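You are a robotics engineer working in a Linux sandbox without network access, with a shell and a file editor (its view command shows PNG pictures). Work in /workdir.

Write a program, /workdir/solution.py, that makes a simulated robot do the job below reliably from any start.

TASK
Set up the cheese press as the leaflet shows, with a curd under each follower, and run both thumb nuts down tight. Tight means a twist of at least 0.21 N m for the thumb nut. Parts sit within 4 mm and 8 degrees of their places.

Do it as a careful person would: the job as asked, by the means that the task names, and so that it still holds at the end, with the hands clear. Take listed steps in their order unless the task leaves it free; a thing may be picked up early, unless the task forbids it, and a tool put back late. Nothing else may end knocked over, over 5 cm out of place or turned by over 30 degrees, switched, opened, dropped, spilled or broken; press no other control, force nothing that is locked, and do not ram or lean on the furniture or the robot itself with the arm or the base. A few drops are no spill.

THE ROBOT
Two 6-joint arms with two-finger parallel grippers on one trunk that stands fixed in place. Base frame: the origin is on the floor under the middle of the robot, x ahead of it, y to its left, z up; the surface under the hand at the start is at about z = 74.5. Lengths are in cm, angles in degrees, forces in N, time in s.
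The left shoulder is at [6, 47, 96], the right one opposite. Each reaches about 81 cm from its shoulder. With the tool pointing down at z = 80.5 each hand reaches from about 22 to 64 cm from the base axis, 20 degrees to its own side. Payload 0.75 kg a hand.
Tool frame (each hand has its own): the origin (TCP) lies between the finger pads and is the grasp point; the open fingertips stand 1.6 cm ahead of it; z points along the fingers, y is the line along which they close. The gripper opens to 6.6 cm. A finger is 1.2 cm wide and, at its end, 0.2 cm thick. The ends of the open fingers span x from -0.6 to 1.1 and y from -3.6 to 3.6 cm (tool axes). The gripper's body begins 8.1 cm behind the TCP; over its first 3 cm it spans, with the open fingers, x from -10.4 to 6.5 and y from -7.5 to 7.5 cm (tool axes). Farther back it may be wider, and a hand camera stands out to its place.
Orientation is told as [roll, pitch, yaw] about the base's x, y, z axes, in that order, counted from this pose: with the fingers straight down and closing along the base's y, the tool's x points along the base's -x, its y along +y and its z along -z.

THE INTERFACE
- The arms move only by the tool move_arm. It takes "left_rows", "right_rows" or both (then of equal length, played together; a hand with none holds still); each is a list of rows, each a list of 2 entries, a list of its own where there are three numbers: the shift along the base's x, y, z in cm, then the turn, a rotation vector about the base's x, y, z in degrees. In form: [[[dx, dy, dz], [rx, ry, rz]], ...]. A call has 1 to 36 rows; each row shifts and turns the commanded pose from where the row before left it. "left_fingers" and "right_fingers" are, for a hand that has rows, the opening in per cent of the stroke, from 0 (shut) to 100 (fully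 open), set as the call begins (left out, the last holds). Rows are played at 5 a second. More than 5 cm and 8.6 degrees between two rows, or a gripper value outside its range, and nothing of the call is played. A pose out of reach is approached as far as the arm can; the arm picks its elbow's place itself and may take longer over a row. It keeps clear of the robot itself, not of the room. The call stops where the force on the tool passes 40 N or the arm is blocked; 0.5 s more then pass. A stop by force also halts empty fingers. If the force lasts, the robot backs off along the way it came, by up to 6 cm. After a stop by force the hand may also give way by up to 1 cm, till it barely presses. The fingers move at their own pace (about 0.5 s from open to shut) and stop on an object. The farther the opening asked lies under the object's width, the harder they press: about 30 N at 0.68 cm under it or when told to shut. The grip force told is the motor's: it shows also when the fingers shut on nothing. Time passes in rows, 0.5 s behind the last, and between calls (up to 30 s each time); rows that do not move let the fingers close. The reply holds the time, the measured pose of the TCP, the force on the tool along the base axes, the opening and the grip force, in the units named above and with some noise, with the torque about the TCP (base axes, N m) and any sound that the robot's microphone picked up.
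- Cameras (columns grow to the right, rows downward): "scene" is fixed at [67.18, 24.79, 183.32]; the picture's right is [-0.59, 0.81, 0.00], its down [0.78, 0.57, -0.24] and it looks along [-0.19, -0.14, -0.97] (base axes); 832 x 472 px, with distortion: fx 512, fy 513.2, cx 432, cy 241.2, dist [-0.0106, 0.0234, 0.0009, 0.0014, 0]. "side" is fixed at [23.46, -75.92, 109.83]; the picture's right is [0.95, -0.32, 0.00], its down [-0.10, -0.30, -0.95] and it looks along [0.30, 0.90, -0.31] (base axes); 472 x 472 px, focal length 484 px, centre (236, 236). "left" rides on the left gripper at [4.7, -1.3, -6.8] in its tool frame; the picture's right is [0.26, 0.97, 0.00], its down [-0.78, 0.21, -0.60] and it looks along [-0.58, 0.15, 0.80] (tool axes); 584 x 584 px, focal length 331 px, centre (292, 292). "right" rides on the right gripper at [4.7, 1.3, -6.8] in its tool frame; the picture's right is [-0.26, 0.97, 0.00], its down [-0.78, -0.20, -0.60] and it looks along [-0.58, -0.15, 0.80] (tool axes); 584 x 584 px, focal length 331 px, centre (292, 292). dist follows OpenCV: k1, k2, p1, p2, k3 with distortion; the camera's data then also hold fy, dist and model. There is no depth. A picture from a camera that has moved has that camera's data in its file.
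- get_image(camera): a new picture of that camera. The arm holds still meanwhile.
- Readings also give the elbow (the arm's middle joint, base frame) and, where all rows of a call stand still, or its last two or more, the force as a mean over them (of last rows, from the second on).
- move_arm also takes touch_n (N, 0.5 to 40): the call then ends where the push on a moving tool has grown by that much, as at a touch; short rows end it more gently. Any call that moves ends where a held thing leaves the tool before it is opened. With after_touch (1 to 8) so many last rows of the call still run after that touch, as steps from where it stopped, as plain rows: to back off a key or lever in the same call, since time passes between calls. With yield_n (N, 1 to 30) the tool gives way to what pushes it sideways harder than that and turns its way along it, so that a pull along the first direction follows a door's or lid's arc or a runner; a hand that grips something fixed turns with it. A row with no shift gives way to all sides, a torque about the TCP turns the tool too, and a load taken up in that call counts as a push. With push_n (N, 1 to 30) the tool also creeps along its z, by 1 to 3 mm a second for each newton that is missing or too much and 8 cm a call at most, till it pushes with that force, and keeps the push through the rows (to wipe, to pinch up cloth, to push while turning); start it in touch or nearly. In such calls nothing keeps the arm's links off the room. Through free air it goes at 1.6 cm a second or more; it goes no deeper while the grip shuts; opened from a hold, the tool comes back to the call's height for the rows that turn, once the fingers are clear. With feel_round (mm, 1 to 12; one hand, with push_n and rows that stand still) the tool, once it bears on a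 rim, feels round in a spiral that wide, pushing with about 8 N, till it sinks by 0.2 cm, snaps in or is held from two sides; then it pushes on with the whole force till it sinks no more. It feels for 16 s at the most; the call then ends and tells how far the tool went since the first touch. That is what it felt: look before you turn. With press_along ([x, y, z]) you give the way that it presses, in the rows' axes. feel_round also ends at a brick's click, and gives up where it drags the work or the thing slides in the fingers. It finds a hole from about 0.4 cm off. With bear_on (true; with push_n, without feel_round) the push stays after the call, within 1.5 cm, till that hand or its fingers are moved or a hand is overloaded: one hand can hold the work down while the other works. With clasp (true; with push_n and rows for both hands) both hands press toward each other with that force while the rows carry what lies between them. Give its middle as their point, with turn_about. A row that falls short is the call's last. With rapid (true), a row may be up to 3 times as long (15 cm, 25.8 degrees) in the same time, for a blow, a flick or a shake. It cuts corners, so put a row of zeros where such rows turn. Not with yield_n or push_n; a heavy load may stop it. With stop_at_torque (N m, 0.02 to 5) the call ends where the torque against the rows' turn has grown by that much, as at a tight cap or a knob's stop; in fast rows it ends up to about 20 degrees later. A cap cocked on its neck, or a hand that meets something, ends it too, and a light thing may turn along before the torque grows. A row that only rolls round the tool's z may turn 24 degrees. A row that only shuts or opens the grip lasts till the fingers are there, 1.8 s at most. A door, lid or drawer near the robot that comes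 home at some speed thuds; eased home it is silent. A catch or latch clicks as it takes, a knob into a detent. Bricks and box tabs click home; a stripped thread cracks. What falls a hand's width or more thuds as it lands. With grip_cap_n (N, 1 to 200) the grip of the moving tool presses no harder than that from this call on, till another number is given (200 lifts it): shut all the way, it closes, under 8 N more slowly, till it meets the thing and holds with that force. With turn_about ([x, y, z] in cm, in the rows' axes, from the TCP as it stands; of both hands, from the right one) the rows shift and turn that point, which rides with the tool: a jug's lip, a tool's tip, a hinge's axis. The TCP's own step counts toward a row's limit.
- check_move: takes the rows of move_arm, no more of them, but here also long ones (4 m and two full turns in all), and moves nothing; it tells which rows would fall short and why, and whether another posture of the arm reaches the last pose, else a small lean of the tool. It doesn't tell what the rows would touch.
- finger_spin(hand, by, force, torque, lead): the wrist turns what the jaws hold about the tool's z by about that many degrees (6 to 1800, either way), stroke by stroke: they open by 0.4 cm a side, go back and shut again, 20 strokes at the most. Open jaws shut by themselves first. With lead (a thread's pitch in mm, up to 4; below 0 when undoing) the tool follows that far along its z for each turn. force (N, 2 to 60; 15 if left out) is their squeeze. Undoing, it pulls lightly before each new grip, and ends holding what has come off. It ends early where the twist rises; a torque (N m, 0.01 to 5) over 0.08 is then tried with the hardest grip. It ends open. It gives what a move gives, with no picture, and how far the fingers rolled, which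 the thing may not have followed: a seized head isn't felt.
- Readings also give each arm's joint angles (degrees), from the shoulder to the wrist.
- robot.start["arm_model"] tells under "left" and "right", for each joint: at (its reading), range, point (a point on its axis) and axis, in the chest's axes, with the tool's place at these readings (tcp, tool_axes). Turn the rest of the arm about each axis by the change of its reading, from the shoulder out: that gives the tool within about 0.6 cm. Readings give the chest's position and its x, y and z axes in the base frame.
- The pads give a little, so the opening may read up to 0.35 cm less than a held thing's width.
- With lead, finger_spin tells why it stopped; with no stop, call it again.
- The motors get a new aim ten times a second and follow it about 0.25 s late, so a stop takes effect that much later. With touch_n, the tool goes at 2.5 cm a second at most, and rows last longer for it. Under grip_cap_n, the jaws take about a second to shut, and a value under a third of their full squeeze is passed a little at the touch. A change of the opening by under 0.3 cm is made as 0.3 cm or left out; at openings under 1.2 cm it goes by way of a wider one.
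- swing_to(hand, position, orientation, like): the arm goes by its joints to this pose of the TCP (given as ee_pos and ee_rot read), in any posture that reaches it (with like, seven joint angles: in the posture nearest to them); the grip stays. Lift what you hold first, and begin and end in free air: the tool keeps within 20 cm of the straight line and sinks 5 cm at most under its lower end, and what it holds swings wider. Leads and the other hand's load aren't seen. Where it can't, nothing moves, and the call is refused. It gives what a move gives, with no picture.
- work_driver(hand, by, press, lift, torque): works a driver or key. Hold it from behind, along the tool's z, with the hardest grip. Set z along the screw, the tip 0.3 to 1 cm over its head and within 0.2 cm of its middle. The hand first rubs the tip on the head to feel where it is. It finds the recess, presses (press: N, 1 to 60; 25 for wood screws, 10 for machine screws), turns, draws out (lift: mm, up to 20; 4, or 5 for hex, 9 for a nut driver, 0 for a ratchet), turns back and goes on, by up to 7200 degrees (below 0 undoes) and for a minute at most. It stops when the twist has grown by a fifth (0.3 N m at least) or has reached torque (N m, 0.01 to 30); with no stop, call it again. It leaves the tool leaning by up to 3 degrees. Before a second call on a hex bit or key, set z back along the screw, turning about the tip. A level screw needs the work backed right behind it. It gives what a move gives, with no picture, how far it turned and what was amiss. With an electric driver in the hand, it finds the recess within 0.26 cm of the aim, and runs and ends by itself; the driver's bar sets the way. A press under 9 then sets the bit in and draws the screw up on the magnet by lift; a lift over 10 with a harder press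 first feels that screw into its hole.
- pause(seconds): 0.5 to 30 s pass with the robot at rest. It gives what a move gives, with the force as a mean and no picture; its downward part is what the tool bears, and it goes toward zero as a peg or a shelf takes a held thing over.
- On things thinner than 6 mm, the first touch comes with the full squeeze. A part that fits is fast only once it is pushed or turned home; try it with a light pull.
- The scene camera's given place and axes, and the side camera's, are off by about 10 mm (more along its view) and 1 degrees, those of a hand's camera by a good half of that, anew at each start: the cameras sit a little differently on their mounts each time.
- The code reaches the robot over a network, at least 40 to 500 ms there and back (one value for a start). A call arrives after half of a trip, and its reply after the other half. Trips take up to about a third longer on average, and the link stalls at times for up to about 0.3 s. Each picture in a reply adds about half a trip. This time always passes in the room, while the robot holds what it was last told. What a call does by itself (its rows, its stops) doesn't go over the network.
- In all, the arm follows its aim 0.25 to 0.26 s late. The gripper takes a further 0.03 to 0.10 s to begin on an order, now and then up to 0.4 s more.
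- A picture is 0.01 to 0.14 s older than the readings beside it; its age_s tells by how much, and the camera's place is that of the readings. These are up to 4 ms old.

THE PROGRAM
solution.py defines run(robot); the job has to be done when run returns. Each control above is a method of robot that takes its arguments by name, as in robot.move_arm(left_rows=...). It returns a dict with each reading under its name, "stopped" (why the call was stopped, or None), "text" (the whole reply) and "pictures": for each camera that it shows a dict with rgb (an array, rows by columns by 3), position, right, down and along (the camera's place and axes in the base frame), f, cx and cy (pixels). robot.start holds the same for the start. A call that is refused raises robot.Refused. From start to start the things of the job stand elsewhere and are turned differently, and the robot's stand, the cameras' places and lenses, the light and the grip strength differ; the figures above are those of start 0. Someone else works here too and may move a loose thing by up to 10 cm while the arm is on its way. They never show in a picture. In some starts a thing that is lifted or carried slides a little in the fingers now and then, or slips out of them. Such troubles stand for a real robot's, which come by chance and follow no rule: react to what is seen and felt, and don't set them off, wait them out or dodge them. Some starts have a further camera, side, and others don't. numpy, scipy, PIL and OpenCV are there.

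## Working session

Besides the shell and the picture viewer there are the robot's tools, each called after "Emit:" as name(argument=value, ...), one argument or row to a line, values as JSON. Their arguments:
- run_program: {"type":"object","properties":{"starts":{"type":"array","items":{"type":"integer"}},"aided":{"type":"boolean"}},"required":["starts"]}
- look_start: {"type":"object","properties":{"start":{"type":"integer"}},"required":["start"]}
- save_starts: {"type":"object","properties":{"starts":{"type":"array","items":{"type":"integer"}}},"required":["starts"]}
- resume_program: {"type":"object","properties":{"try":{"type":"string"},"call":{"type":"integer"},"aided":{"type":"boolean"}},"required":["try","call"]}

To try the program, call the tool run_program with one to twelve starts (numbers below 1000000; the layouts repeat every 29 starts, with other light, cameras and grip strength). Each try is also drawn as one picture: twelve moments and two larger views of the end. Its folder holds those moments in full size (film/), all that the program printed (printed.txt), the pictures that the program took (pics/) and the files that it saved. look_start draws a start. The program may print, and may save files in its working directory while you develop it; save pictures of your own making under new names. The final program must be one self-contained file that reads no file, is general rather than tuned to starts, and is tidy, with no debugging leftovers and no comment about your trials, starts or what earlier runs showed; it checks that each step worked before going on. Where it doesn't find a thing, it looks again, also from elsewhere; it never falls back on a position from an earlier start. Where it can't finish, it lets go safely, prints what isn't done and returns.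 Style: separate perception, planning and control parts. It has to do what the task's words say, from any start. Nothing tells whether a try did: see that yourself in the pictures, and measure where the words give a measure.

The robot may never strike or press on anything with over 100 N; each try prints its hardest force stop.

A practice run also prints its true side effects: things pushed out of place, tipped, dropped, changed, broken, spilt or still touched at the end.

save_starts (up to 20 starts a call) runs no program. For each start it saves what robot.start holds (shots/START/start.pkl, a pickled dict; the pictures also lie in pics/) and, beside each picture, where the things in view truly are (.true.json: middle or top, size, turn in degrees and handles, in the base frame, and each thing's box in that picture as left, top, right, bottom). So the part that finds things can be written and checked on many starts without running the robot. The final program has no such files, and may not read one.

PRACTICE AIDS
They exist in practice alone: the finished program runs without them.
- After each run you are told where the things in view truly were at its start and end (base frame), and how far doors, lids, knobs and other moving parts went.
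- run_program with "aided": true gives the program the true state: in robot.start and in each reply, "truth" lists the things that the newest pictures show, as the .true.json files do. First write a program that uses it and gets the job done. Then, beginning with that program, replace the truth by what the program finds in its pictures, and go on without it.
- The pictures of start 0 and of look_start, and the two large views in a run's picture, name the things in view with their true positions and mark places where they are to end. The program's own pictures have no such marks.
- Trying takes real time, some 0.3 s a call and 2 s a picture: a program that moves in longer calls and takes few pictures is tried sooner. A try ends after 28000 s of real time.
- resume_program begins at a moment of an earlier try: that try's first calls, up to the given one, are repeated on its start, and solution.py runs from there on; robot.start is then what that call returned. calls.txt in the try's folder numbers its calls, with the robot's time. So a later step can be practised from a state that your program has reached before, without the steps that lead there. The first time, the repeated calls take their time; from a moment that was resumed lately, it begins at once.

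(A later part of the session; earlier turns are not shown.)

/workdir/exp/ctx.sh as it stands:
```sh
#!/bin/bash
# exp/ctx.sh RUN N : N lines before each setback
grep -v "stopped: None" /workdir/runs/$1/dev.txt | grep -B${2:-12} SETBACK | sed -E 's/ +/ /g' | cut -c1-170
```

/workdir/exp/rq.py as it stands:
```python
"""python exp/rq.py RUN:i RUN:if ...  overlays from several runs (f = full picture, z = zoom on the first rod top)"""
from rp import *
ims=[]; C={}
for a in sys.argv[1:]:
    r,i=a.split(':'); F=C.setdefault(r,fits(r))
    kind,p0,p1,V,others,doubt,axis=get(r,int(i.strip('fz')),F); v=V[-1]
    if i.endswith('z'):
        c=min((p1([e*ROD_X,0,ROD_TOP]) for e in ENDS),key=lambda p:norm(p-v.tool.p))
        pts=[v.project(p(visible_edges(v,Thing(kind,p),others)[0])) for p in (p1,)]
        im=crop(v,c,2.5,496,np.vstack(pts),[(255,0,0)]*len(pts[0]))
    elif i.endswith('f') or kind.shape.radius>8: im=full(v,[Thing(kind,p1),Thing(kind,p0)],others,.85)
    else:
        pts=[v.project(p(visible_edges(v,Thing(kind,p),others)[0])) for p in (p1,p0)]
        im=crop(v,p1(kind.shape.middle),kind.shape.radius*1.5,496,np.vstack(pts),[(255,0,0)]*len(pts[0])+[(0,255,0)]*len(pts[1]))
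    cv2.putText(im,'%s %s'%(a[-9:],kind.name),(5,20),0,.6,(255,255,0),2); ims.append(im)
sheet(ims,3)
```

```bash
cd /workdir; echo "== 17"; bash exp/ctx.sh 033_start17 16
```

```text
== 17
 fit#1 base n1 sup 0.79 k0/2 moved [-0. -0. -0.03] turned [ 0. -0. 0.] tilt 0.1 at [54.53 1.15 83.17]
 fit#2 base n2 sup 0.78 k0/2 moved [ 0. 0. -0.01] turned [-0. -0. -0.] tilt 0.1 at [54.53 1.15 83.16]
 fit#3 base n1 sup 0.76 k0/1 moved [0. 0. 0.02] turned [-0. -0.1 -0. ] tilt 0.2 at [54.53 1.16 83.18]
 settle left: 0 calls, miss 0.07 -> 0.07 off [0.01 0.07 0.03] rot [ 0.2 -0.1 0. ]
 play [50 145s] left rows 5 free False at [44.3 2.03 85.61] off [-0.16 -0.09 -0.08] F [-1.8, 1.7, -0.3]
[50 145s] REACH right base lean 60 roll 0 p [-9.47 0.4 11.41] cost 0.0 tool tilt 60
 fit#4 base n1 sup 0.63 k0/2 moved [0.14 0.09 0.06] turned [ 0. -0. 0.2] tilt 0.2 at [54.68 1.24 83.22]
 fit#5 base n1 sup 0.63 k0/2 moved [0. 0. 0.] turned [0. 0. 0.] tilt 0.2 at [54.68 1.24 83.23]
 fit#6 base n2 sup 0.63 k0/2 moved [-0.01 -0.01 0. ] turned [ 0. 0. -0.] tilt 0.1 at [54.67 1.24 83.23]
 fit#7 base n1 sup 0.65 k0/1 moved [-0.02 -0.03 -0.01] turned [0. 0. 0.] tilt 0.2 at [54.65 1.21 83.22]
 settle right: 1 calls, miss 0.18 -> 0.03 off [-0.01 0.03 -0.02] rot [ 0.8 -0.2 0.1]
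 play [59 164s] right rows 5 free False at [64.11 0.14 85.89] off [ 0.02 -0.04 0.08] F [8.5, 5.1, -0.9]
 width [(1.73, 32.8), (1.73, 33.1)]
 play [61 169s] left rows 9 free True at [44.23 2.13 87.19] off [-0.22 0.13 -1.11] F [5.6, -7.9, -4.9]
 play [61 169s] right rows 9 free True at [63.82 0.16 85.91] off [-0.27 0.02 -2.38] F [6.7, 5.3, -7.9]
 !call 62 move_arm t 170.2 stopped: stopped in row 4 (right hand): the force on the tool passed its limit at 40 N (the reading 
[64 172s] SETBACK a move was stopped in row 4 (right hand): the force on the tool passed its limit at 40 N (the readings are from after the stop); the commanded pose is n
--
 settle left: 1 calls, miss 0.19 -> 0.11 off [ 0.07 -0.09 0.01] rot [-0.1 -0.2 -0.2]
 play [126 341s] left rows 5 free False at [43.78 1.93 85.66] off [-0.18 -0.06 -0.04] F [1.0, -1.4, 0.1]
[126 341s] REACH right base lean 60 roll 0 p [-9.47 0.4 11.41] cost 0.0 tool tilt 60
 play [128 347s] right rows 18 free True at [60.07 -5.03 88.83] off [-0.03 -0.1 -0.47] F [2.0, 0.1, -1.3]
 fit#25 base n1 sup 0.60 k0/2 moved [0.1 0.05 0.03] turned [0. 0. 0.1] tilt 0.1 at [54.14 1.17 83.25]
 fit#26 base n1 sup 0.60 k0/2 moved [ 0.01 0. -0. ] turned [0. 0. 0.] tilt 0.1 at [54.14 1.17 83.25]
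 fit#27 base n2 sup 0.62 k0/2 moved [ 0.01 -0.01 -0.01] turned [0. 0.1 0. ] tilt 0.1 at [54.15 1.16 83.24]
 fit#28 base n1 sup 0.67 k0/1 moved [ 0. -0.02 -0. ] turned [0. 0. 0.] tilt 0.1 at [54.15 1.14 83.24]
 settle right: 1 calls, miss 0.24 -> 0.10 off [0.08 0.07 0.19] rot [-0.7 -0.5 0. ]
 play [135 360s] right rows 5 free False at [63.62 0.26 85.74] off [ 0.04 0.07 -0.07] F [-9.9, -5.1, 0.7]
 width [(1.73, 32.4), (1.73, 33.5)]
 play [137 364s] left rows 9 free True at [43.56 2.18 86.81] off [-0.31 0.18 -1.39] F [7.1, -9.5, -5.6]
 play [137 364s] right rows 9 free True at [63.27 0.16 85.85] off [-0.36 -0.09 -2.42] F [19.8, 12.5, -9.4]
 play [138 367s] left rows 4 free True at [43.92 2.11 87.6 ] off [ 0.05 0.11 -0.6 ] F [10.7, -12.8, -3.9]
 play [138 367s] right rows 4 free True at [63.63 -0.02 86.29] off [-0. -0.27 -1.98] F [11.1, 7.0, -10.7]
 !call 139 move_arm t 368.4 stopped: stopped in row 3 (right hand): the force on the tool passed its limit at 40 N (the reading 
[141 371s] SETBACK a move was stopped in row 3 (right hand): the force on the tool passed its limit at 40 N (the readings are from after the stop); the commanded pose is 
--
 settle right: 0 calls, miss 0.13 -> 0.13 off [-0.13 -0.01 -0.28] rot [-0.1 0.2 0.1]
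 play [213 567s] right rows 5 free False at [62.72 0.04 85.73] off [-0.03 -0. -0.11] F [2.8, 2.5, -1.6]
 width [(1.76, 32.9), (1.73, 32.6)]
 play [215 572s] left rows 9 free True at [42.91 1.63 87.83] off [-0.18 -0.01 -0.65] F [3.3, -5.9, -4.8]
 play [215 572s] right rows 9 free True at [62.52 0.05 87.47] off [-0.21 0.01 -0.79] F [2.5, 2.6, -5.6]
 play [217 580s] right rows 23 free True at [40.78 8.31 87.71] off [ 0.02 -0.27 -0.52] F [6.5, 6.2, -3.3]
 play [218 584s] left rows 8 free False at [26.75 -5.8 85.75] off [ 0.01 -0.1 0.27] F [0.3, -1.6, -0.3]
 play [218 584s] right rows 8 free False at [40.79 8.07 85.71] off [ 0.17 -0.2 0.45] F [-8.3, -10.9, 1.9]
 play [220 589s] left rows 8 free True at [24.91 -6.45 93.02] off [-0.11 -0.17 0.5 ] F [1.9, -5.9, 2.7]
 fit#50 base n1 sup 0.78 k1/2 moved [ 0.01 -0.28 -0.04] turned [ 0.1 -0.2 -0.7] tilt 0.2 at [33.88 1.4 83.14]
 fit#51 base n1 sup 0.56 k9/14 moved [ 0.1 0.03 -0.02] turned [-0. 0.1 0.4] tilt 0.1 at [33.98 1.42 83.25]
checkpoint 223 time 590.6 cpu 112
 play [224 601s] right rows 20 free True at [ 33.29 -47.38 101.37] off [ 0.29 -0.38 0.37] F [2.5, -0.2, 0.2]
[224 601s] REACH left whey pan lean 10 roll 0 p [-0.52 4.36 2.18] cost 1.8 tool tilt 9
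 play [226 609s] left rows 27 free True at [65.12 39.56 83.32] off [-0.05 0.16 -0.78] F [-2.2, 0.3, -0.9]
 fit#52 whey pan n1 sup 0.76 k1/2 moved [0.13 0.04 0.33] turned [-0.1 5. -0.6] tilt 5.6 at [68.75 36.36 76.14]
[227 609s] SETBACK the whey pan has been moved
--
 play [312 808s] right rows 5 free False at [ 50.62 -18.49 79.58] off [-0.05 0.07 -0.02] F [1.5, 0.0, -0.4]
 width [(4.54, 4.0)]
 fit#86 curd n1 sup 0.34 k13/14 moved [ 0. -0.03 -0.01] turned [ 0.3 -0.2 -0. ] tilt 0.7 at [ 51.11 -18.53 79.85]
[318 817s] PUT curd lean 10 roll 0 p [ 0.13 -0.03 4.18] to [36.31 4.17 77.72] cost 0.4
 fit#87 curd n1 sup 0.51 k3/14 moved [-0.01 0. 0.01] turned [-0.2 0.2 -0. ] tilt 0.4 at [36.24 4.14 88.27]
 fit#88 base n1 sup 0.65 k0/2 moved [ 0.05 0.09 -0.04] turned [ 0.1 0.1 -0.2] tilt 0.2 at [33.87 1.49 83.21]
 fit#89 mold n1 sup 0.72 k0/1 moved [ 0. -0.01 -0.01] turned [-0. 0. 0.] tilt 0.1 at [36.37 4.25 80.4 ]
 play [321 829s] right rows 4 free True at [36.4 4.23 87.83] off [-0.06 -0.1 -0.63] F [6.3, 11.0, 0.3]
 fit#90 curd n1 sup 0.55 k10/14 moved [ 0.01 -0.01 0. ] turned [-0.2 -0.1 -0. ] tilt 0.8 at [36.3 4.1 85.67]
 fit#91 base n2 sup 0.55 k0/2 moved [ 0.01 -0.01 0. ] turned [ 0. 0. -0.] tilt 0.2 at [33.88 1.48 83.21]
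 fit#92 mold n2 sup 0.65 k0/1 moved [ 0.01 -0. -0.01] turned [ 0.1 -0.1 -0. ] tilt 0.2 at [36.39 4.23 80.39]
 settle right: 7 calls, miss 0.39 -> 0.05 off [ 0.03 -0.01 -0.08] rot [ 0.3 -0.5 0.1]
 play [331 847s] right rows 4 free False at [36.37 4.03 85.93] off [ 0.01 -0.06 -0.13] F [-6.3, -10.2, -2.7]
 play [332 849s] right rows 3 free False at [36.32 4.15 84.75] off [-0.16 -0.17 -0.59] F [3.8, 6.3, -0.8]
 fit#93 base n1 sup 0.21 k3/14 moved [ 0.08 0.02 -0.02] turned [ 0. -0. -0.] tilt 0.2 at [33.96 1.5 83.2 ]
 fit#94 mold n1 sup 0.08 k-1/13 moved [0. 0. 0.] turned [0. 0. 0.] tilt 0.3 at [36.48 4.25 80.37] FAILED
[336 865s] SETBACK the mold is not where it was
--
 mold [36.35 4.19 80.36] yaw -149 tilt 0 sup 0.74
 follower [ 36.52 -23.49 76.75] yaw 167 tilt 0 sup 0.60
 follower [ 37.24 -12.79 77.26] yaw 180 tilt 13 sup 0.57
 bar [ 63.98 -23.85 77.06] yaw -90 tilt 1 sup 0.54
 spring [52.33 39.24 77.03] yaw 73 tilt 0 sup 0.82
 spring [35.95 23.91 76.03] yaw -46 tilt 0 sup 0.80
 thumb nut [ 47.33 -25.79 76.23] yaw 51 tilt 0 sup 0.70
 thumb nut [ 45.83 -36.8 76.24] yaw 31 tilt 1 sup 0.63
 bar's rests [ 53.61 -23.86 75.29] yaw -90 tilt 0 sup 0.00
 springs' pins [53.54 34.13 75.61] yaw -90 tilt 0 sup 0.00
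 curd [ 57.43 -38.5 77.3 ] yaw -92 tilt 22 sup 0.39
 curd [36.6 3.79 80.01] yaw -136 tilt 52 sup 0.00
 table [ 20.25 -56.25] [81.75 65.25]
 errors [ 0.07 0.38 -0.2 -0.02 -0.2 -1.76 -0.27 0.12 -0.27 -0.5 -0.07 -0.08 0. -0. -0. ]
 errors [-0.31 -0.09 0.34 1.04 -1.18 -1.77 0.11 0.23 -0.32 0.2 -0.13 -0.09 0.01 -0.01 -0.01]
checkpoint 418 time 1086.0 cpu 237
[418 1086s] SETBACK no arm can bring a curd to its place
--
 fit#138 base n1 sup 0.62 k0/2 moved [ 0.04 0.03 -0.02] turned [ 0. 0. -0.1] tilt 0.2 at [33.9 1.46 83.18]
 fit#139 mold n1 sup 0.26 k8/13 moved [-0.14 -0.47 -0.01] turned [0.4 0.4 0. ] tilt 0.7 at [36.27 3.76 80.35]
 play [479 1287s] right rows 4 free True at [36.22 3.7 88.01] off [-0.13 -0.05 -0.46] F [8.5, 14.5, -0.3]
 fit#140 curd n1 sup 0.64 k0/2 moved [ 0. -0. 0.] turned [ 0.2 -0.1 -0.1] tilt 0.3 at [36.19 3.68 85.81]
 fit#141 base n2 sup 0.58 k0/2 moved [ 0.01 -0.01 -0. ] turned [0. 0. 0.] tilt 0.2 at [33.91 1.45 83.18]
 fit#142 mold n2 sup 0.27 k11/13 moved [-0.05 -0. 0.01] turned [-0.2 -0.7 -0. ] tilt 0.6 at [36.23 3.75 80.36]
 settle right: 0 calls, miss 0.05 -> 0.05 off [ 0. 0.02 -0.08] rot [ 0. -0. 0.1]
 play [482 1294s] right rows 4 free False at [36.14 3.61 86.05] off [-0.02 0.03 -0.02] F [-3.3, -4.1, -2.6]
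 play [483 1296s] right rows 3 free False at [36.28 3.85 85.47] off [0.01 0.1 0.16] F [6.6, 10.0, -1.7]
 fit#143 base n1 sup 0.63 k0/2 moved [ 0. 0.01 -0.02] turned [0. 0. 0.] tilt 0.2 at [33.91 1.46 83.16]
 fit#144 mold n1 sup 0.34 k5/13 moved [ 0.03 0.04 -0.01] turned [-0. 0.5 0. ] tilt 0.5 at [36.26 3.8 80.33]
 fit#145 curd n1 sup 0.50 k0/14 moved [-0.01 0.03 -0.04] turned [-0.3 0.3 -0. ] tilt 0.4 at [36.2 3.75 79.78]
 PUT off [ 0.08 -0.01 -0.01] tilt 0.4
checkpoint 487 time 1303.0 cpu 287
[487 1303s] REACH right curd lean 60 roll 0 p [-1.11 0. 4.08] cost 6.4 tool tilt 41
 fit#146 curd n1 sup 0.55 k13/14 moved [ 0.28 -1.36 2.68] turned [ 0.1 0.4 -3. ] tilt 90.8 at [ 22.35 -12.22 80.04]
[490 1314s] SETBACK the curd has been moved
checkpoint 490 time 1313.6 cpu 290
[490 1314s] REACH right curd lean 40 roll 0 p [0.87 0. 3.67] cost 5.1 tool tilt 51
 fit#147 curd n1 sup 0.16 k-1/14 moved [0. 0. 0.] turned [0. 0. 0.] tilt 90.8 at [ 22.35 -12.22 80.04] FAILED
[493 1325s] SETBACK the curd is not where it was
```

```bash
cd /workdir; for s in 5 16 9 ; do echo "== $s"; bash exp/ctx.sh 033_start$s 9; done
```

```text
== 5
[180 433s] REACH right curd lean 10 roll 0 p [0.12 0. 4.14] cost 0.1 tool tilt 10
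 fit#53 curd n1 sup 0.51 k6/14 moved [ 0.09 -0.03 0.06] turned [ 0.1 0. -0. ] tilt 0.1 at [ 48.67 -13.89 77.64]
 fit#54 curd n2 sup 0.46 k4/14 moved [-0. 0. 0.02] turned [ 0. -0.1 -0. ] tilt 0.1 at [ 48.67 -13.89 77.66]
 fit#55 curd n1 sup 0.43 k6/13 moved [-0.01 0. 0. ] turned [-0. -0.1 0. ] tilt 0.1 at [ 48.66 -13.89 77.66]
 settle right: 0 calls, miss 0.14 -> 0.14 off [ 0.11 0.01 -0.12] rot [-0. -0.3 -0.1]
 play [189 459s] right rows 5 free False at [ 48.62 -13.68 80.01] off [0.05 0.13 0.26] F [-10.6, -6.7, -0.2]
 play [190 461s] right rows 1 free False at [ 48.55 -13.92 79.75] off [-0.03 -0.12 -0.05] F [-7.7, -5.2, -0.8]
 width [(4.56, 4.2)]
 !call 195 move_arm t 470.3 stopped: stopped in row 8 (right hand): the held thing left the tool; the commanded pose is now the 
[196 471s] SETBACK a move was stopped in row 8 (right hand): the held thing left the tool; the commanded pose is now the measured one
--
 fit#107 bar n1 sup 0.58 k0/1 moved [-0.01 -0. 0.03] turned [-0.1 -0. -0. ] tilt 0.2 at [ 64.38 -25.5 77.16]
 play [324 790s] right rows 3 free True at [ 64.46 -25.63 80.26] off [0.32 0.05 0.48] F [8.0, 2.1, -0.2]
 play [325 792s] right rows 1 free True at [ 63.67 -25.75 79.12] off [-0.48 -0.08 -0.72] F [-2.2, 0.4, -1.5]
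 play [326 794s] right rows 1 free True at [ 63.9 -25.77 79.14] off [-0.24 -0.09 -0.6 ] F [7.2, 2.1, -3.3]
 settle right: 3 calls, miss 0.26 -> 0.17 off [0.22 0.06 0.3 ] rot [ 0.2 -0.6 0.2]
 play [328 798s] right rows 6 free False at [ 65.2 -25.17 80.15] off [0.91 0.22 1.99] F [18.9, 4.4, 9.7]
 play [329 800s] right rows 1 free False at [ 64.99 -25.18 80.17] off [0.68 0.21 1.92] F [9.6, 0.6, 9.5]
 play [330 802s] right rows 1 free False at [ 64.96 -25.19 80.18] off [0.65 0.21 1.95] F [-17.2, -4.9, 5.0]
 play [331 803s] right rows 1 free False at [ 65.06 -25.22 80.13] off [0.74 0.18 1.9 ] F [6.8, 1.2, 9.6]
[331 803s] SETBACK the fingers do not get round the bar
--
 play [412 1001s] right rows 9 free False at [28.89 0.22 88.24] off [0.01 0.04 0.26] F [2.6, 1.9, 8.5]
 fit#126 base n1 sup 0.74 k0/2 moved [ 0.05 -0.01 -0. ] turned [0. 0. 0.3] tilt 0.3 at [28.97 0.92 83.43]
 fit#127 bar n1 sup 0.65 k0/2 moved [ 0.01 -0.02 0.07] turned [-0.4 0.1 0.2] tilt 0.4 at [28.97 0.9 87.28]
 PUT off [-0.02 0.04 0.07] tilt 0.4
checkpoint 416 time 1006.7 cpu 196
[417 1015s] REACH left spring lean 15 roll 0 p [0.03 0. 2.74] cost 0.3 tool tilt 15
 fit#128 spring n1 sup 0.80 k0/2 moved [-0.01 0.04 -0.04] turned [ 0.2 -0. 0. ] tilt 0.4 at [44.67 22.22 77.08]
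 fit#129 spring n2 sup 0.44 k0/14 moved [ 0. 0.01 -0.02] turned [ 0.1 -0. 0. ] tilt 0.4 at [44.67 22.23 77.06]
 fit#130 spring n1 sup 0.03 k-1/13 moved [0. 0. 0.] turned [0. 0. 0.] tilt 0.4 at [44.67 22.23 77.06] FAILED
[422 1024s] SETBACK the spring is not where it was
== 16
 fit#92 bar n1 sup 0.71 k1/2 moved [ 0.03 -0.06 0.11] turned [-0. 0.2 -0.1] tilt 0.2 at [ 63.17 -26.75 77.18]
 fit#93 bar n2 sup 0.74 k0/2 moved [-0. 0.02 -0.02] turned [0. 0. 0.] tilt 0.2 at [ 63.17 -26.73 77.16]
 fit#94 bar n1 sup 0.77 k0/1 moved [ 0. 0.02 -0.02] turned [ 0. 0. -0.] tilt 0.2 at [ 63.17 -26.71 77.14]
 play [295 640s] right rows 3 free True at [ 63.5 -26.69 80.79] off [0.35 0.19 0.98] F [-18.0, -5.5, 0.0]
 settle right: 1 calls, miss 0.36 -> 0.11 off [ 0.03 -0.06 -0.19] rot [-0.5 -0.2 0.1]
 play [297 643s] right rows 5 free False at [ 63.6 -26.55 78.73] off [0.4 0.06 0.54] F [-17.6, -6.0, 0.8]
 play [298 645s] right rows 1 free False at [ 63.45 -26.53 78.66] off [0.24 0.1 0.42] F [-14.2, -4.4, -0.8]
 play [299 647s] right rows 1 free False at [ 63.63 -26.48 79.34] off [0.43 0.12 1.1 ] F [-17.7, -5.3, -0.2]
 play [300 648s] right rows 1 free False at [ 63.56 -26.49 78.91] off [0.35 0.13 0.66] F [-17.4, -4.9, -0.3]
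[300 648s] SETBACK the fingers do not get round the bar
--
 fit#121 spring n1 sup 0.81 k0/2 moved [-0. -0.01 0.02] turned [-0.5 -0.2 -0. ] tilt 0.3 at [36.71 28.71 76.09]
 fit#122 spring n2 sup 0.79 k0/2 moved [0. 0.01 0.01] turned [-0.1 -0. -0. ] tilt 0.4 at [36.71 28.72 76.1 ]
 fit#123 spring n1 sup 0.77 k0/1 moved [ 0. 0. -0.] turned [-0. 0. -0.] tilt 0.4 at [36.71 28.72 76.09]
 settle left: 0 calls, miss 0.15 -> 0.15 off [ 0.14 -0.1 0.01] rot [-0.1 0.1 0.1]
 play [396 857s] left rows 5 free False at [36.79 28.53 77.24] off [-0.12 0.03 -0.01] F [-4.6, 2.6, 1.2]
 width [(1.81, 18.0)]
 fit#124 spring n1 sup 0.77 k0/2 moved [-0.07 -0.06 -0.03] turned [-0.1 0.4 0. ] tilt 0.8 at [36.9 28.54 78.48]
[399 861s] PUT spring lean 0 roll 0 p [0.23 0.09 2.69] to [28.17 -2.92 87.79] cost 0.3
 !call 400 move_arm t 863.6 stopped: stopped in row 5 (left hand): the held thing left the tool; the commanded pose is now the 
[401 864s] SETBACK a move was stopped in row 5 (left hand): the held thing left the tool; the commanded pose is now the measured one
--
 bar's rests [ 52.56 -20.52 75.26] yaw -91 tilt 0 sup 0.00
 springs' pins [54.02 39.9 75.68] yaw -90 tilt 0 sup 0.00
 spring [37.01 28.44 76.1 ] yaw -90 tilt 0 sup 0.75
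 table [ 19.5 -51.25] [81.75 67.75]
 errors [-1.53 0.47 -0.15 4.11 0.28 -2.21 0.09 0.07 0.07 0.22 -0.3 -0.1 -0. 0.01 0.02]
 errors [-1.21 -0.01 0.13 2.92 1.5 -2.01 0.32 -0.08 0.4 -0.37 0.04 -0.07 0.05 -0.02 -0.05]
checkpoint 444 time 954.1 cpu 146
[445 972s] REACH left spring lean 0 roll 0 p [0.3 0. 2.7] cost 0.5 tool tilt 0
 fit#130 spring n1 sup 0.21 k-1/14 moved [0. 0. 0.] turned [0. 0. 0.] tilt 0.5 at [60.26 28. 77.06] FAILED
[448 978s] SETBACK the spring is not where it was
--
 roll 0.7 open 0.0 -> j6 97.8 twist 0.37 w 3.01 F [-3.8, 3.8, -0.1]
 fit#210 base n1 sup 0.70 k0/2 moved [ 0.03 -0.02 0.06] turned [-0. 0. 0.] tilt 0.1 at [27.24 6.07 83.35]
 fit#211 thumb nut n1 sup 0.39 k0/13 moved [ 0.1 0.01 -0. ] turned [ 0.1 -0.1 0.4] tilt 1.8 at [27.18 15.77 91.83]
 TIGHT 0.33 off [ 0.02 -0.13 -0.67]
checkpoint 806 time 1731.3 cpu 192
[806 1731s] TIGHTEN
[807 1739s] REACH right thumb nut lean 0 roll 0 p [0. 0. 1.2] cost 0.1 tool tilt 0
 fit#212 base n1 sup 0.72 k0/2 moved [-0.03 -0.02 0.04] turned [-0. 0. -0.] tilt 0.1 at [27.21 6.05 83.21]
 fit#213 thumb nut n1 sup 0.88 k13/14 moved [-0.03 -0.02 -0.13] turned [-1.6 -2.5 20.4] tilt 3.0 at [27.35 -3.65 91.63]
[810 1747s] SETBACK the thumb nut has been moved
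== 9
 fit#12 whey pan n1 sup 0.65 k0/1 moved [-0.01 0. 0. ] turned [ 0. 0. -0.] tilt 0.4 at [70.47 41.05 76.23]
 settle left: 0 calls, miss 0.10 -> 0.10 off [ 0. 0. -0.25] rot [0. 0.2 0.1]
 play [77 194s] left rows 4 free False at [69.57 45.42 77.66] off [ 0.04 -0. 0.05] F [-8.2, 1.3, 0.5]
 width [(0.26, 22.4)]
 play [79 197s] left rows 5 free True at [69.46 45.55 79.05] off [-0.16 0.04 -0.88] F [10.3, -1.1, -4.5]
 play [80 199s] left rows 3 free True at [69.43 45.46 79.36] off [-0.19 -0.04 -0.56] F [9.0, -0.4, -4.2]
 fit#13 whey pan n1 sup 0.30 k9/14 moved [-0.02 0.03 -0.11] turned [ 1. 0.2 -0.2] tilt 0.9 at [70.25 41.06 77.71]
[81 199s] PUT whey pan lean 21 roll -6 p [-0.06 4.48 2.37] to [30.34 -0.35 76.9 ] cost 2.8
 !call 82 move_arm t 210.0 stopped: stopped in row 32 (left hand): the held thing left the tool; the commanded pose is now the 
[83 211s] SETBACK a move was stopped in row 32 (left hand): the held thing left the tool; the commanded pose is now the measured one
--
 fit#28 whey pan n1 sup 0.64 k0/1 moved [-0. -0. -0.01] turned [ 0. -0. -0.] tilt 19.5 at [40.9 1.26 76.62]
 settle right: 1 calls, miss 0.17 -> 0.11 off [0.01 0.13 0.14] rot [0.6 0.1 0.1]
 play [134 346s] right rows 5 free False at [37.3 0.93 79.17] off [ 0.14 -0.19 -0. ] F [-8.2, -10.3, 0.2]
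 width [(0.27, 22.2)]
 play [136 349s] right rows 5 free True at [37.39 0.99 80.77] off [ 0. -0.06 -0.57] F [2.2, 3.3, -4.9]
 fit#29 whey pan n1 sup 0.69 k1/2 moved [-0.07 0.04 -0.23] turned [-0.4 0.3 -0.1] tilt 20.0 at [41.12 1.22 77.93]
[137 349s] PUT whey pan lean 11 roll 1 p [-0.6 4.38 2.24] to [30.36 -0.42 76.87] cost 1.6
 fit#30 whey pan n1 sup 0.72 k1/2 moved [ 0.03 0.13 -0.05] turned [-3.5 -1.1 -0.2] tilt 4.1 at [30.36 -0.41 81.18]
 fit#31 base n1 sup 0.20 k-1/14 moved [0. 0. 0.] turned [0. 0. 0.] tilt 0.1 at [30.36 -0.41 83.22] FAILED
[140 363s] SETBACK the base is not where it was
```

```bash
cd /workdir; for s in 23 26; do echo "== $s"; bash exp/ctx.sh 033_start$s 24; done; grep -n "def allows" -B22 -A14 src/00_geometry.py
```

```text
== 23
 settle left: 4 calls, miss 0.14 -> 0.03 off [ 0.03 -0.01 0.07] rot [-0.1 -0.1 0.9]
 play [127 282s] left rows 4 free False at [27.37 -1.64 84.04] off [ 0.11 -0.25 1.15] F [-1.3, 2.0, 5.2]
 play [128 284s] left rows 4 free False at [27.37 -1.66 84.05] off [ 0.16 -0.39 1.66] F [-4.7, 11.9, 5.5]
 fit#28 mold n1 sup 0.65 k0/2 moved [0.02 0.01 0.02] turned [ 0.1 -0.3 0. ] tilt 0.2 at [30.06 -1.79 84.34]
 fit#29 base n1 sup 0.76 k1/2 moved [ 0. 0.02 -0.02] turned [0. 0. 0.] tilt 0.1 at [30.1 1.93 83.14]
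 fit#30 mold n1 sup 0.62 k0/2 moved [-0.01 -0.01 -0.01] turned [ 0. 0.1 -0. ] tilt 0.4 at [29.96 -1.84 82.08]
 fit#31 base n2 sup 0.68 k1/2 moved [-0. -0. 0.01] turned [-0. -0. -0.] tilt 0.1 at [30.1 1.92 83.14]
 settle left: 2 calls, miss 0.12 -> 0.03 off [ 0.03 -0.03 0.1 ] rot [-0. -0.2 -0.9]
 play [136 297s] left rows 4 free False at [27.37 -1.63 84.02] off [ 0.11 -0.3 1.15] F [-0.6, 0.8, 8.2]
 play [137 299s] left rows 4 free False at [27.37 -1.68 84.04] off [ 0.16 -0.42 1.66] F [-5.8, 11.9, 8.7]
 fit#32 mold n1 sup 0.64 k0/2 moved [0.01 0.01 0.01] turned [ 0.1 -0.1 0. ] tilt 0.5 at [30.19 -1.88 84.24]
 fit#33 base n1 sup 0.68 k1/2 moved [0. 0.01 0.02] turned [0. 0. 0.1] tilt 0.1 at [30.1 1.93 83.16]
 fit#34 mold n1 sup 0.63 k0/2 moved [-0.01 -0. -0.01] turned [ 0. 0.1 -0. ] tilt 0.2 at [30.11 -1.83 82.19]
 fit#35 base n2 sup 0.62 k1/2 moved [ 0. -0. -0.] turned [-0. -0. -0.] tilt 0.1 at [30.1 1.93 83.16]
 settle left: 2 calls, miss 0.21 -> 0.04 off [-0.01 -0.04 0.02] rot [-0.3 0.2 0.3]
 play [145 312s] left rows 4 free False at [27.36 -1.75 84.02] off [ 0.07 -0.25 1.14] F [-3.1, 9.2, 6.8]
 play [146 314s] left rows 4 free False at [27.37 -1.79 84.02] off [ 0.17 -0.4 1.63] F [-0.3, 0.7, 13.1]
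 fit#36 mold n1 sup 0.63 k0/2 moved [0.01 0.04 0.02] turned [ 0.8 -0.2 -0. ] tilt 0.6 at [30.22 -1.99 84.24]
 fit#37 base n1 sup 0.74 k1/2 moved [-0. -0.03 0. ] turned [ 0. -0. -0.2] tilt 0.1 at [30.1 1.9 83.16]
 fit#38 mold n1 sup 0.63 k1/2 moved [-0.01 -0.01 -0.02] turned [0. 0.3 0. ] tilt 0.5 at [30.11 -1.79 81.72]
 fit#39 base n2 sup 0.67 k1/2 moved [0.01 0. 0.01] turned [-0.1 -0.1 -0.1] tilt 0.1 at [30.11 1.9 83.17]
 settle left: 5 calls, miss 0.08 -> 0.06 off [0.02 0.05 0.01] rot [ 0.3 -0.1 0.1]
 play [157 331s] left rows 4 free False at [27.35 -1.52 84.03] off [ 0.08 -0.29 1.14] F [-2.8, 6.5, 5.4]
 play [158 333s] left rows 4 free False at [27.38 -1.56 84.04] off [ 0.19 -0.41 1.65] F [-1.4, 5.8, 9.8]
[159 336s] SETBACK the mold does not go into its place
--
 settle left: 1 calls, miss 0.15 -> 0.04 off [-0. -0.01 -0.08] rot [-0. 0.2 -0.1]
 play [226 492s] left rows 4 free False at [27.49 -1.57 83.86] off [ 0.17 -0.22 1.13] F [-2.0, 3.7, 6.1]
 play [227 494s] left rows 4 free False at [27.52 -1.57 83.86] off [ 0.2 -0.37 1.63] F [-2.8, 2.4, 9.4]
 fit#62 mold n1 sup 0.68 k0/2 moved [0.02 0.02 0.01] turned [ 0.2 -0.3 0. ] tilt 0.2 at [30.26 -1.73 84.11]
 fit#63 base n1 sup 0.70 k0/2 moved [-0.03 -0.02 0. ] turned [-0. 0. 0.] tilt 0.1 at [30.08 1.89 83.14]
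 fit#64 mold n1 sup 0.67 k0/2 moved [-0.01 -0. 0.01] turned [ 0. -0.1 -0. ] tilt 0.2 at [30.28 -1.81 82.01]
 fit#65 base n2 sup 0.64 k1/2 moved [ 0.03 -0.02 0.02] turned [ 0. -0. -0.2] tilt 0.1 at [30.11 1.87 83.16]
 settle left: 4 calls, miss 0.06 -> 0.05 off [ 0.05 -0.02 -0. ] rot [-0.1 0. -0.7]
 play [237 510s] left rows 4 free False at [27.49 -1.59 83.86] off [ 0.14 -0.25 1.11] F [-6.0, 13.7, 3.1]
 play [238 512s] left rows 4 free False at [27.51 -1.61 83.85] off [ 0.19 -0.38 1.61] F [-4.3, 8.7, 8.9]
 fit#66 mold n1 sup 0.66 k0/2 moved [0.01 0.02 0.01] turned [ 0.3 -0.3 0. ] tilt 0.5 at [30.28 -1.86 84. ]
 fit#67 base n1 sup 0.74 k0/2 moved [ 0. 0.03 -0.04] turned [-0. -0. 0.1] tilt 0.1 at [30.11 1.9 83.12]
 fit#68 mold n1 sup 0.65 k1/2 moved [ 0.01 -0.02 -0.02] turned [ 0.2 0.4 -0. ] tilt 0.9 at [30.16 -1.8 81.79]
 fit#69 base n2 sup 0.68 k0/2 moved [0.01 0. 0. ] turned [-0. -0. -0.] tilt 0.1 at [30.12 1.9 83.13]
 settle left: 1 calls, miss 0.07 -> 0.05 off [ 0.05 -0.01 -0. ] rot [-0. -0.3 -0.9]
 play [245 523s] left rows 4 free False at [27.45 -1.65 83.85] off [ 0.14 -0.24 1.14] F [-5.1, 11.1, 3.1]
 play [246 525s] left rows 4 free False at [27.47 -1.67 83.85] off [ 0.19 -0.39 1.64] F [-4.1, 8.6, 9.3]
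 fit#70 mold n1 sup 0.65 k1/2 moved [-0.01 0.04 0.03] turned [ 0.4 -0.5 0. ] tilt 0.8 at [30.31 -1.99 84.31]
 fit#71 base n1 sup 0.69 k0/2 moved [-0.03 0. -0.01] turned [-0. 0. -0.1] tilt 0.1 at [30.09 1.9 83.12]
 fit#72 mold n1 sup 0.65 k1/2 moved [ 0.01 -0.02 -0.02] turned [ 0.2 0.4 -0. ] tilt 0.6 at [30.14 -1.84 82.04]
 fit#73 base n2 sup 0.64 k1/2 moved [ 0.02 -0.01 0.02] turned [-0. 0. -0.1] tilt 0.1 at [30.11 1.89 83.15]
 settle left: 2 calls, miss 0.14 -> 0.03 off [-0.01 0.02 0.02] rot [ 0.1 0.3 -1.6]
 play [254 538s] left rows 4 free False at [27.45 -1.43 83.91] off [ 0.16 -0.31 1.18] F [-3.1, 6.0, 5.7]
 play [255 540s] left rows 4 free False at [27.51 -1.46 83.89] off [ 0.23 -0.41 1.67] F [1.3, -0.9, 12.2]
[256 543s] SETBACK the mold does not go into its place
== 26
[549 1213s] REACH right thumb nut lean 0 roll 0 p [0. 0. 1.2] cost 0.1 tool tilt 0
 fit#185 base n1 sup 0.60 k0/2 moved [ 0.03 -0.06 0.06] turned [ 0. -0. 0.1] tilt 0.1 at [32.2 1.9 83.29]
 fit#186 thumb nut n1 sup 0.57 k0/2 moved [-0.05 -0.02 0. ] turned [-0.3 -0.2 0.5] tilt 0.3 at [33.69 -7.75 91.76]
 fit#187 thumb nut n2 sup 0.57 k0/2 moved [ 0.01 -0. 0.01] turned [-0.7 -0.2 0.6] tilt 1.0 at [33.69 -7.75 91.76]
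 fit#188 thumb nut n1 sup 0.58 k0/1 moved [ 0.01 -0.01 0.01] turned [-0.6 -0. 0.5] tilt 1.5 at [33.7 -7.76 91.77]
 settle right: 0 calls, miss 0.03 -> 0.03 off [-0.02 -0.02 -0.02] rot [0.1 0. 0. ]
 play [557 1230s] right rows 5 free False at [33.71 -7.73 92.15] off [0.02 0.02 0.04] F [-1.9, -3.2, -1.0]
 roll -3.0 open 4.4 -> j6 -104.1 twist 0.01 w 4.35 F [-2.2, -1.6, -0.7]
 roll 3.0 open 4.4 -> j6 -101.7 twist -0.00 w 4.35 F [1.4, 1.5, 0.2]
 roll 2.0 open 0.0 -> j6 -100.9 twist 0.30 w 2.91 F [-2.6, -3.8, 0.4]
 roll 0.8 open 0.0 -> j6 -100.0 twist 0.30 w 2.91 F [-4.2, -3.4, 0.4]
 roll 0.7 open 0.0 -> j6 -99.6 twist 0.28 w 2.91 F [-2.3, -4.1, -0.1]
 roll 0.9 open 0.0 -> j6 -98.4 twist 0.24 w 2.91 F [2.8, 3.9, 2.6]
 roll 1.3 open 0.0 -> j6 -97.0 twist 0.26 w 2.91 F [-3.6, -6.6, 0.0]
 roll 1.1 open 0.0 -> j6 -96.1 twist 0.24 w 2.90 F [1.7, 2.4, 1.6]
 roll 1.3 open 0.0 -> j6 -94.2 twist 0.18 w 2.90 F [3.1, 4.6, 2.8]
 roll 1.8 open 0.0 -> j6 -92.8 twist 0.19 w 2.88 F [-2.2, -3.4, -0.6]
 roll 1.6 open 0.0 -> j6 -90.6 twist 0.14 w 2.85 F [3.2, 5.2, 0.8]
 roll 2.0 open 0.0 -> j6 -89.0 twist 0.17 w 2.85 F [-0.6, -1.4, 0.0]
 roll 1.8 open 0.0 -> j6 -87.2 twist 0.20 w 2.82 F [3.7, 5.1, 1.9]
 roll 1.6 open 0.0 -> j6 -86.0 twist 0.30 w 2.82 F [0.2, -0.3, 0.0]
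 roll 0.8 open 0.0 -> j6 -85.3 twist 0.38 w 2.82 F [3.4, 4.0, 3.1]
 fit#189 base n1 sup 0.57 k0/2 moved [-0.02 -0.04 0.02] turned [ 0. 0. -0.1] tilt 0.0 at [32.17 1.87 83.31]
 fit#190 thumb nut n1 sup 0.30 k-1/13 moved [0. 0. 0.] turned [0. 0. 0.] tilt 0.9 at [33.65 -7.79 91.77] FAILED
[576 1252s] SETBACK the thumb nut is not where it was
--
 board [ 53.66 -24. 74.96] yaw 90 tilt 0 sup 0.58
 leaflet [71.95 6.31 78.38] yaw -91 tilt 60 sup 0.67
 whey pan [32.14 2. 77.8 ] yaw 98 tilt 0 sup 0.65
 mold [32.6 -1.74 80.54] yaw 84 tilt 0 sup 0.76
 mold [31.61 5.55 80.41] yaw -111 tilt 1 sup 0.74
 curd [31.78 5.71 79.91] yaw 69 tilt 0 sup 0.52
 curd [32.43 -1.63 80.04] yaw -66 tilt 1 sup 0.48
 follower [32.51 -1.83 84.21] yaw -66 tilt 0 sup 0.57
 follower [31.63 5.58 84.06] yaw 54 tilt 0 sup 0.49
 bar [32.1 2.06 87.1 ] yaw 99 tilt 0 sup 0.40
 spring [30.67 11.51 89.34] yaw -156 tilt 0 sup 0.81
 spring [33.6 -7.7 89.4] yaw -66 tilt 0 sup 0.80
 thumb nut [30.61 11.58 91.83] yaw -41 tilt 1 sup 0.64
 thumb nut [33.62 -7.69 91.74] yaw 76 tilt 1 sup 0.60
 bar's rests [ 53.66 -24. 75.31] yaw -90 tilt 0 sup 0.00
 springs' pins [53.98 36.94 75.66] yaw -90 tilt 0 sup 0.00
 table [ 20.25 -56. ] [81.75 65. ]
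 errors [-0.59 0.01 0.15 1.47 -0.92 0.08 0.48 0.07 0.17 0.32 0.07 -0.01 0.01 0.02 0.01]
 errors [ 0.6 0.11 0.04 -1.57 -0.95 -4.16 -0.13 0.65 0.23 -0.24 -0.33 -0.22 -0.01 -0. -0.01]
checkpoint 617 time 1336.7 cpu 215
[617 1337s] TIGHTEN
[618 1365s] REACH right thumb nut lean 0 roll 0 p [0. 0. 1.2] cost 0.0 tool tilt 0
 fit#194 base n1 sup 0.55 k0/2 moved [ 0.03 -0.07 0.03] turned [ 0. -0. -0.] tilt 0.1 at [32.18 1.88 83.34]
 fit#195 thumb nut n1 sup 0.52 k13/14 moved [ 0.01 0.04 -0.05] turned [-1.5 1.5 17.1] tilt 2.1 at [33.66 -7.74 91.77]
[621 1372s] SETBACK the thumb nut has been moved
138-        return elbow, wrist, Pose(wrist + self.HAND * R[:, 2], R)
139-
140-    def pose(self, q):
141-        return self.links(q)[2]
142-
143-    def joints(self, pose):
144-        v = pose.p - self.HAND * pose.axis - self.shoulder
145-        a, b, d = self.UPPER_ARM, self.FOREARM, norm(v)
146-        to_wrist = np.degrees(np.arctan2(np.hypot(v[0], v[1]), v[2]))
147-        at_shoulder = np.degrees(np.arccos(np.clip((a * a + d * d - b * b) / (2 * a * d), -1, 1)))
148-        at_elbow = np.degrees(np.arccos(np.clip((d * d - a * a - b * b) / (2 * a * b), -1, 1)))
149-        q = [azimuth(v), to_wrist - at_shoulder - self.UPPER_BEND, at_elbow + self.UPPER_BEND]
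150-        W = (rotation(Z * q[0]) @ rotation(Y * (q[1] + q[2]))).T @ pose.R
151-        wrist = np.arctan2(W[1, 2], W[0, 2]), np.arccos(np.clip(W[2, 2], -1, 1)), np.arctan2(W[2, 1], -W[2, 0])
152-        return np.r_[q, np.degrees(wrist)]
153-
154-    @classmethod
155-    def leverage(cls, q):
156-        """How heavily the arm's own weight bears on each joint."""
157-        upper, fore, hand = np.sin(np.radians((q[1] + cls.UPPER_BEND, q[1] + q[2], q[1] + q[2] + q[4])))
158-        return vec(0, upper + 0.5 * fore + 0.15 * hand, fore + 0.3 * hand, 0, hand, 0)
159-
160:    def allows(self, q):
161-        """Whether the joints are within their ranges and the hand is clear of the trunk."""
162-        if np.any(q < self.LOW) or np.any(q > self.HIGH):
163-            return False
164-        _, wrist, tool = self.links(q)
165-        return all(x > np.interp(z, *self.TRUNK) for x, _, z in (wrist, (wrist + tool.p) / 2))
166-
167-    def facing(self, p, tilt=0.0, roll=0.0, lean=0.0):
168-        """A tool pose at p: down, tilted away from the shoulder, leaned sideways, rolled."""
169-        R = rotation(Z * azimuth(p - self.shoulder)) @ rotation(Y * (180 - tilt))
170-        return Pose(p, R @ rotation(X * lean) @ rotation(Z * roll))
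```

```bash
cd /workdir; export OMP_NUM_THREADS=1; grep -v "stopped: None" runs/033_start23/dev.txt | sed -E 's/ +/ /g' | cut -c1-150 | grep -n "PUT\|REACH\|SETBACK" | head -24; python exp/rq.py 033_start23:29f 033_start23:30f 033_start23:28f 033_start5:129 033_start5:130 033_start16:130
```

```text
40:[41 77s] REACH left base lean 0 roll 0 p [ 9.49 0.21 11.5 ] cost 0.0 tool tilt 0
47:[49 123s] REACH right base lean 30 roll 0 p [-10.31 0. 11.26] cost 0.0 tool tilt 30
64:[68 167s] REACH left whey pan lean 0 roll 0 p [0.3 4.36 2.1 ] cost 0.1 tool tilt 0
72:[80 191s] PUT whey pan lean 1 roll -0 p [0.36 4.35 2.19] to [30.02 1.93 76.81] cost 0.6
82: PUT off [-0.04 0.06 -0.06] tilt 0.6
84:[102 233s] REACH left mold lean 0 roll 0 p [-0.3 2.95 5.9 ] cost 0.0 tool tilt 0
93:[116 259s] PUT mold lean 0 roll -0 p [-0.46 2.92 6.02] to [30.3 -1.72 77.28] cost 0.3
122:[159 336s] SETBACK the mold does not go into its place
124:[160 338s] PUT mold lean 1 roll -0 p [-0.44 2.91 5.99] to [46. 6. 74.5] RELAY cost 0.0
127: PUT off [-0.2 -0. -0.08] tilt 0.2
165:[208 457s] REACH left mold lean 0 roll 0 p [-0.3 2.95 5.9 ] cost 0.3 tool tilt 0
174:[219 475s] PUT mold lean 1 roll -1 p [-0.42 2.88 5.86] to [30.29 -1.71 77.19] cost 0.7
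203:[256 543s] SETBACK the mold does not go into its place
205:[257 545s] PUT mold lean 2 roll -1 p [-0.39 2.91 5.85] to [44. 18. 74.5] RELAY cost 0.0
208: PUT off [-0.23 -0.14 -0.09] tilt 0.3
244:[307 662s] REACH left mold lean 0 roll 0 p [-0.3 2.95 5.9 ] cost 0.4 tool tilt 0
252:[318 680s] PUT mold lean 0 roll -0 p [-0.4 2.95 5.85] to [30.29 -1.72 77.17] cost 0.4
261: PUT off [-0.05 0.09 0.13] tilt 0.2
263:[331 703s] REACH left mold lean 0 roll 0 p [-0.3 2.95 5.9 ] cost 0.0 tool tilt 0
271:[342 722s] PUT mold lean 0 roll -0 p [-0.41 2.93 5.88] to [29.88 5.63 77.14] cost 0.5
282: PUT off [0.09 0.07 0.14] tilt 0.3
284:[359 766s] REACH right curd lean 0 roll 0 p [0.3 0. 4.1] cost 0.0 tool tilt 0
292:[373 789s] PUT curd lean 1 roll -0 p [0.38 0.05 4. ] to [30.27 -1.74 77.82] cost 0.3
305: PUT off [-0.16 -0.02 -0.01] tilt 0.5
```

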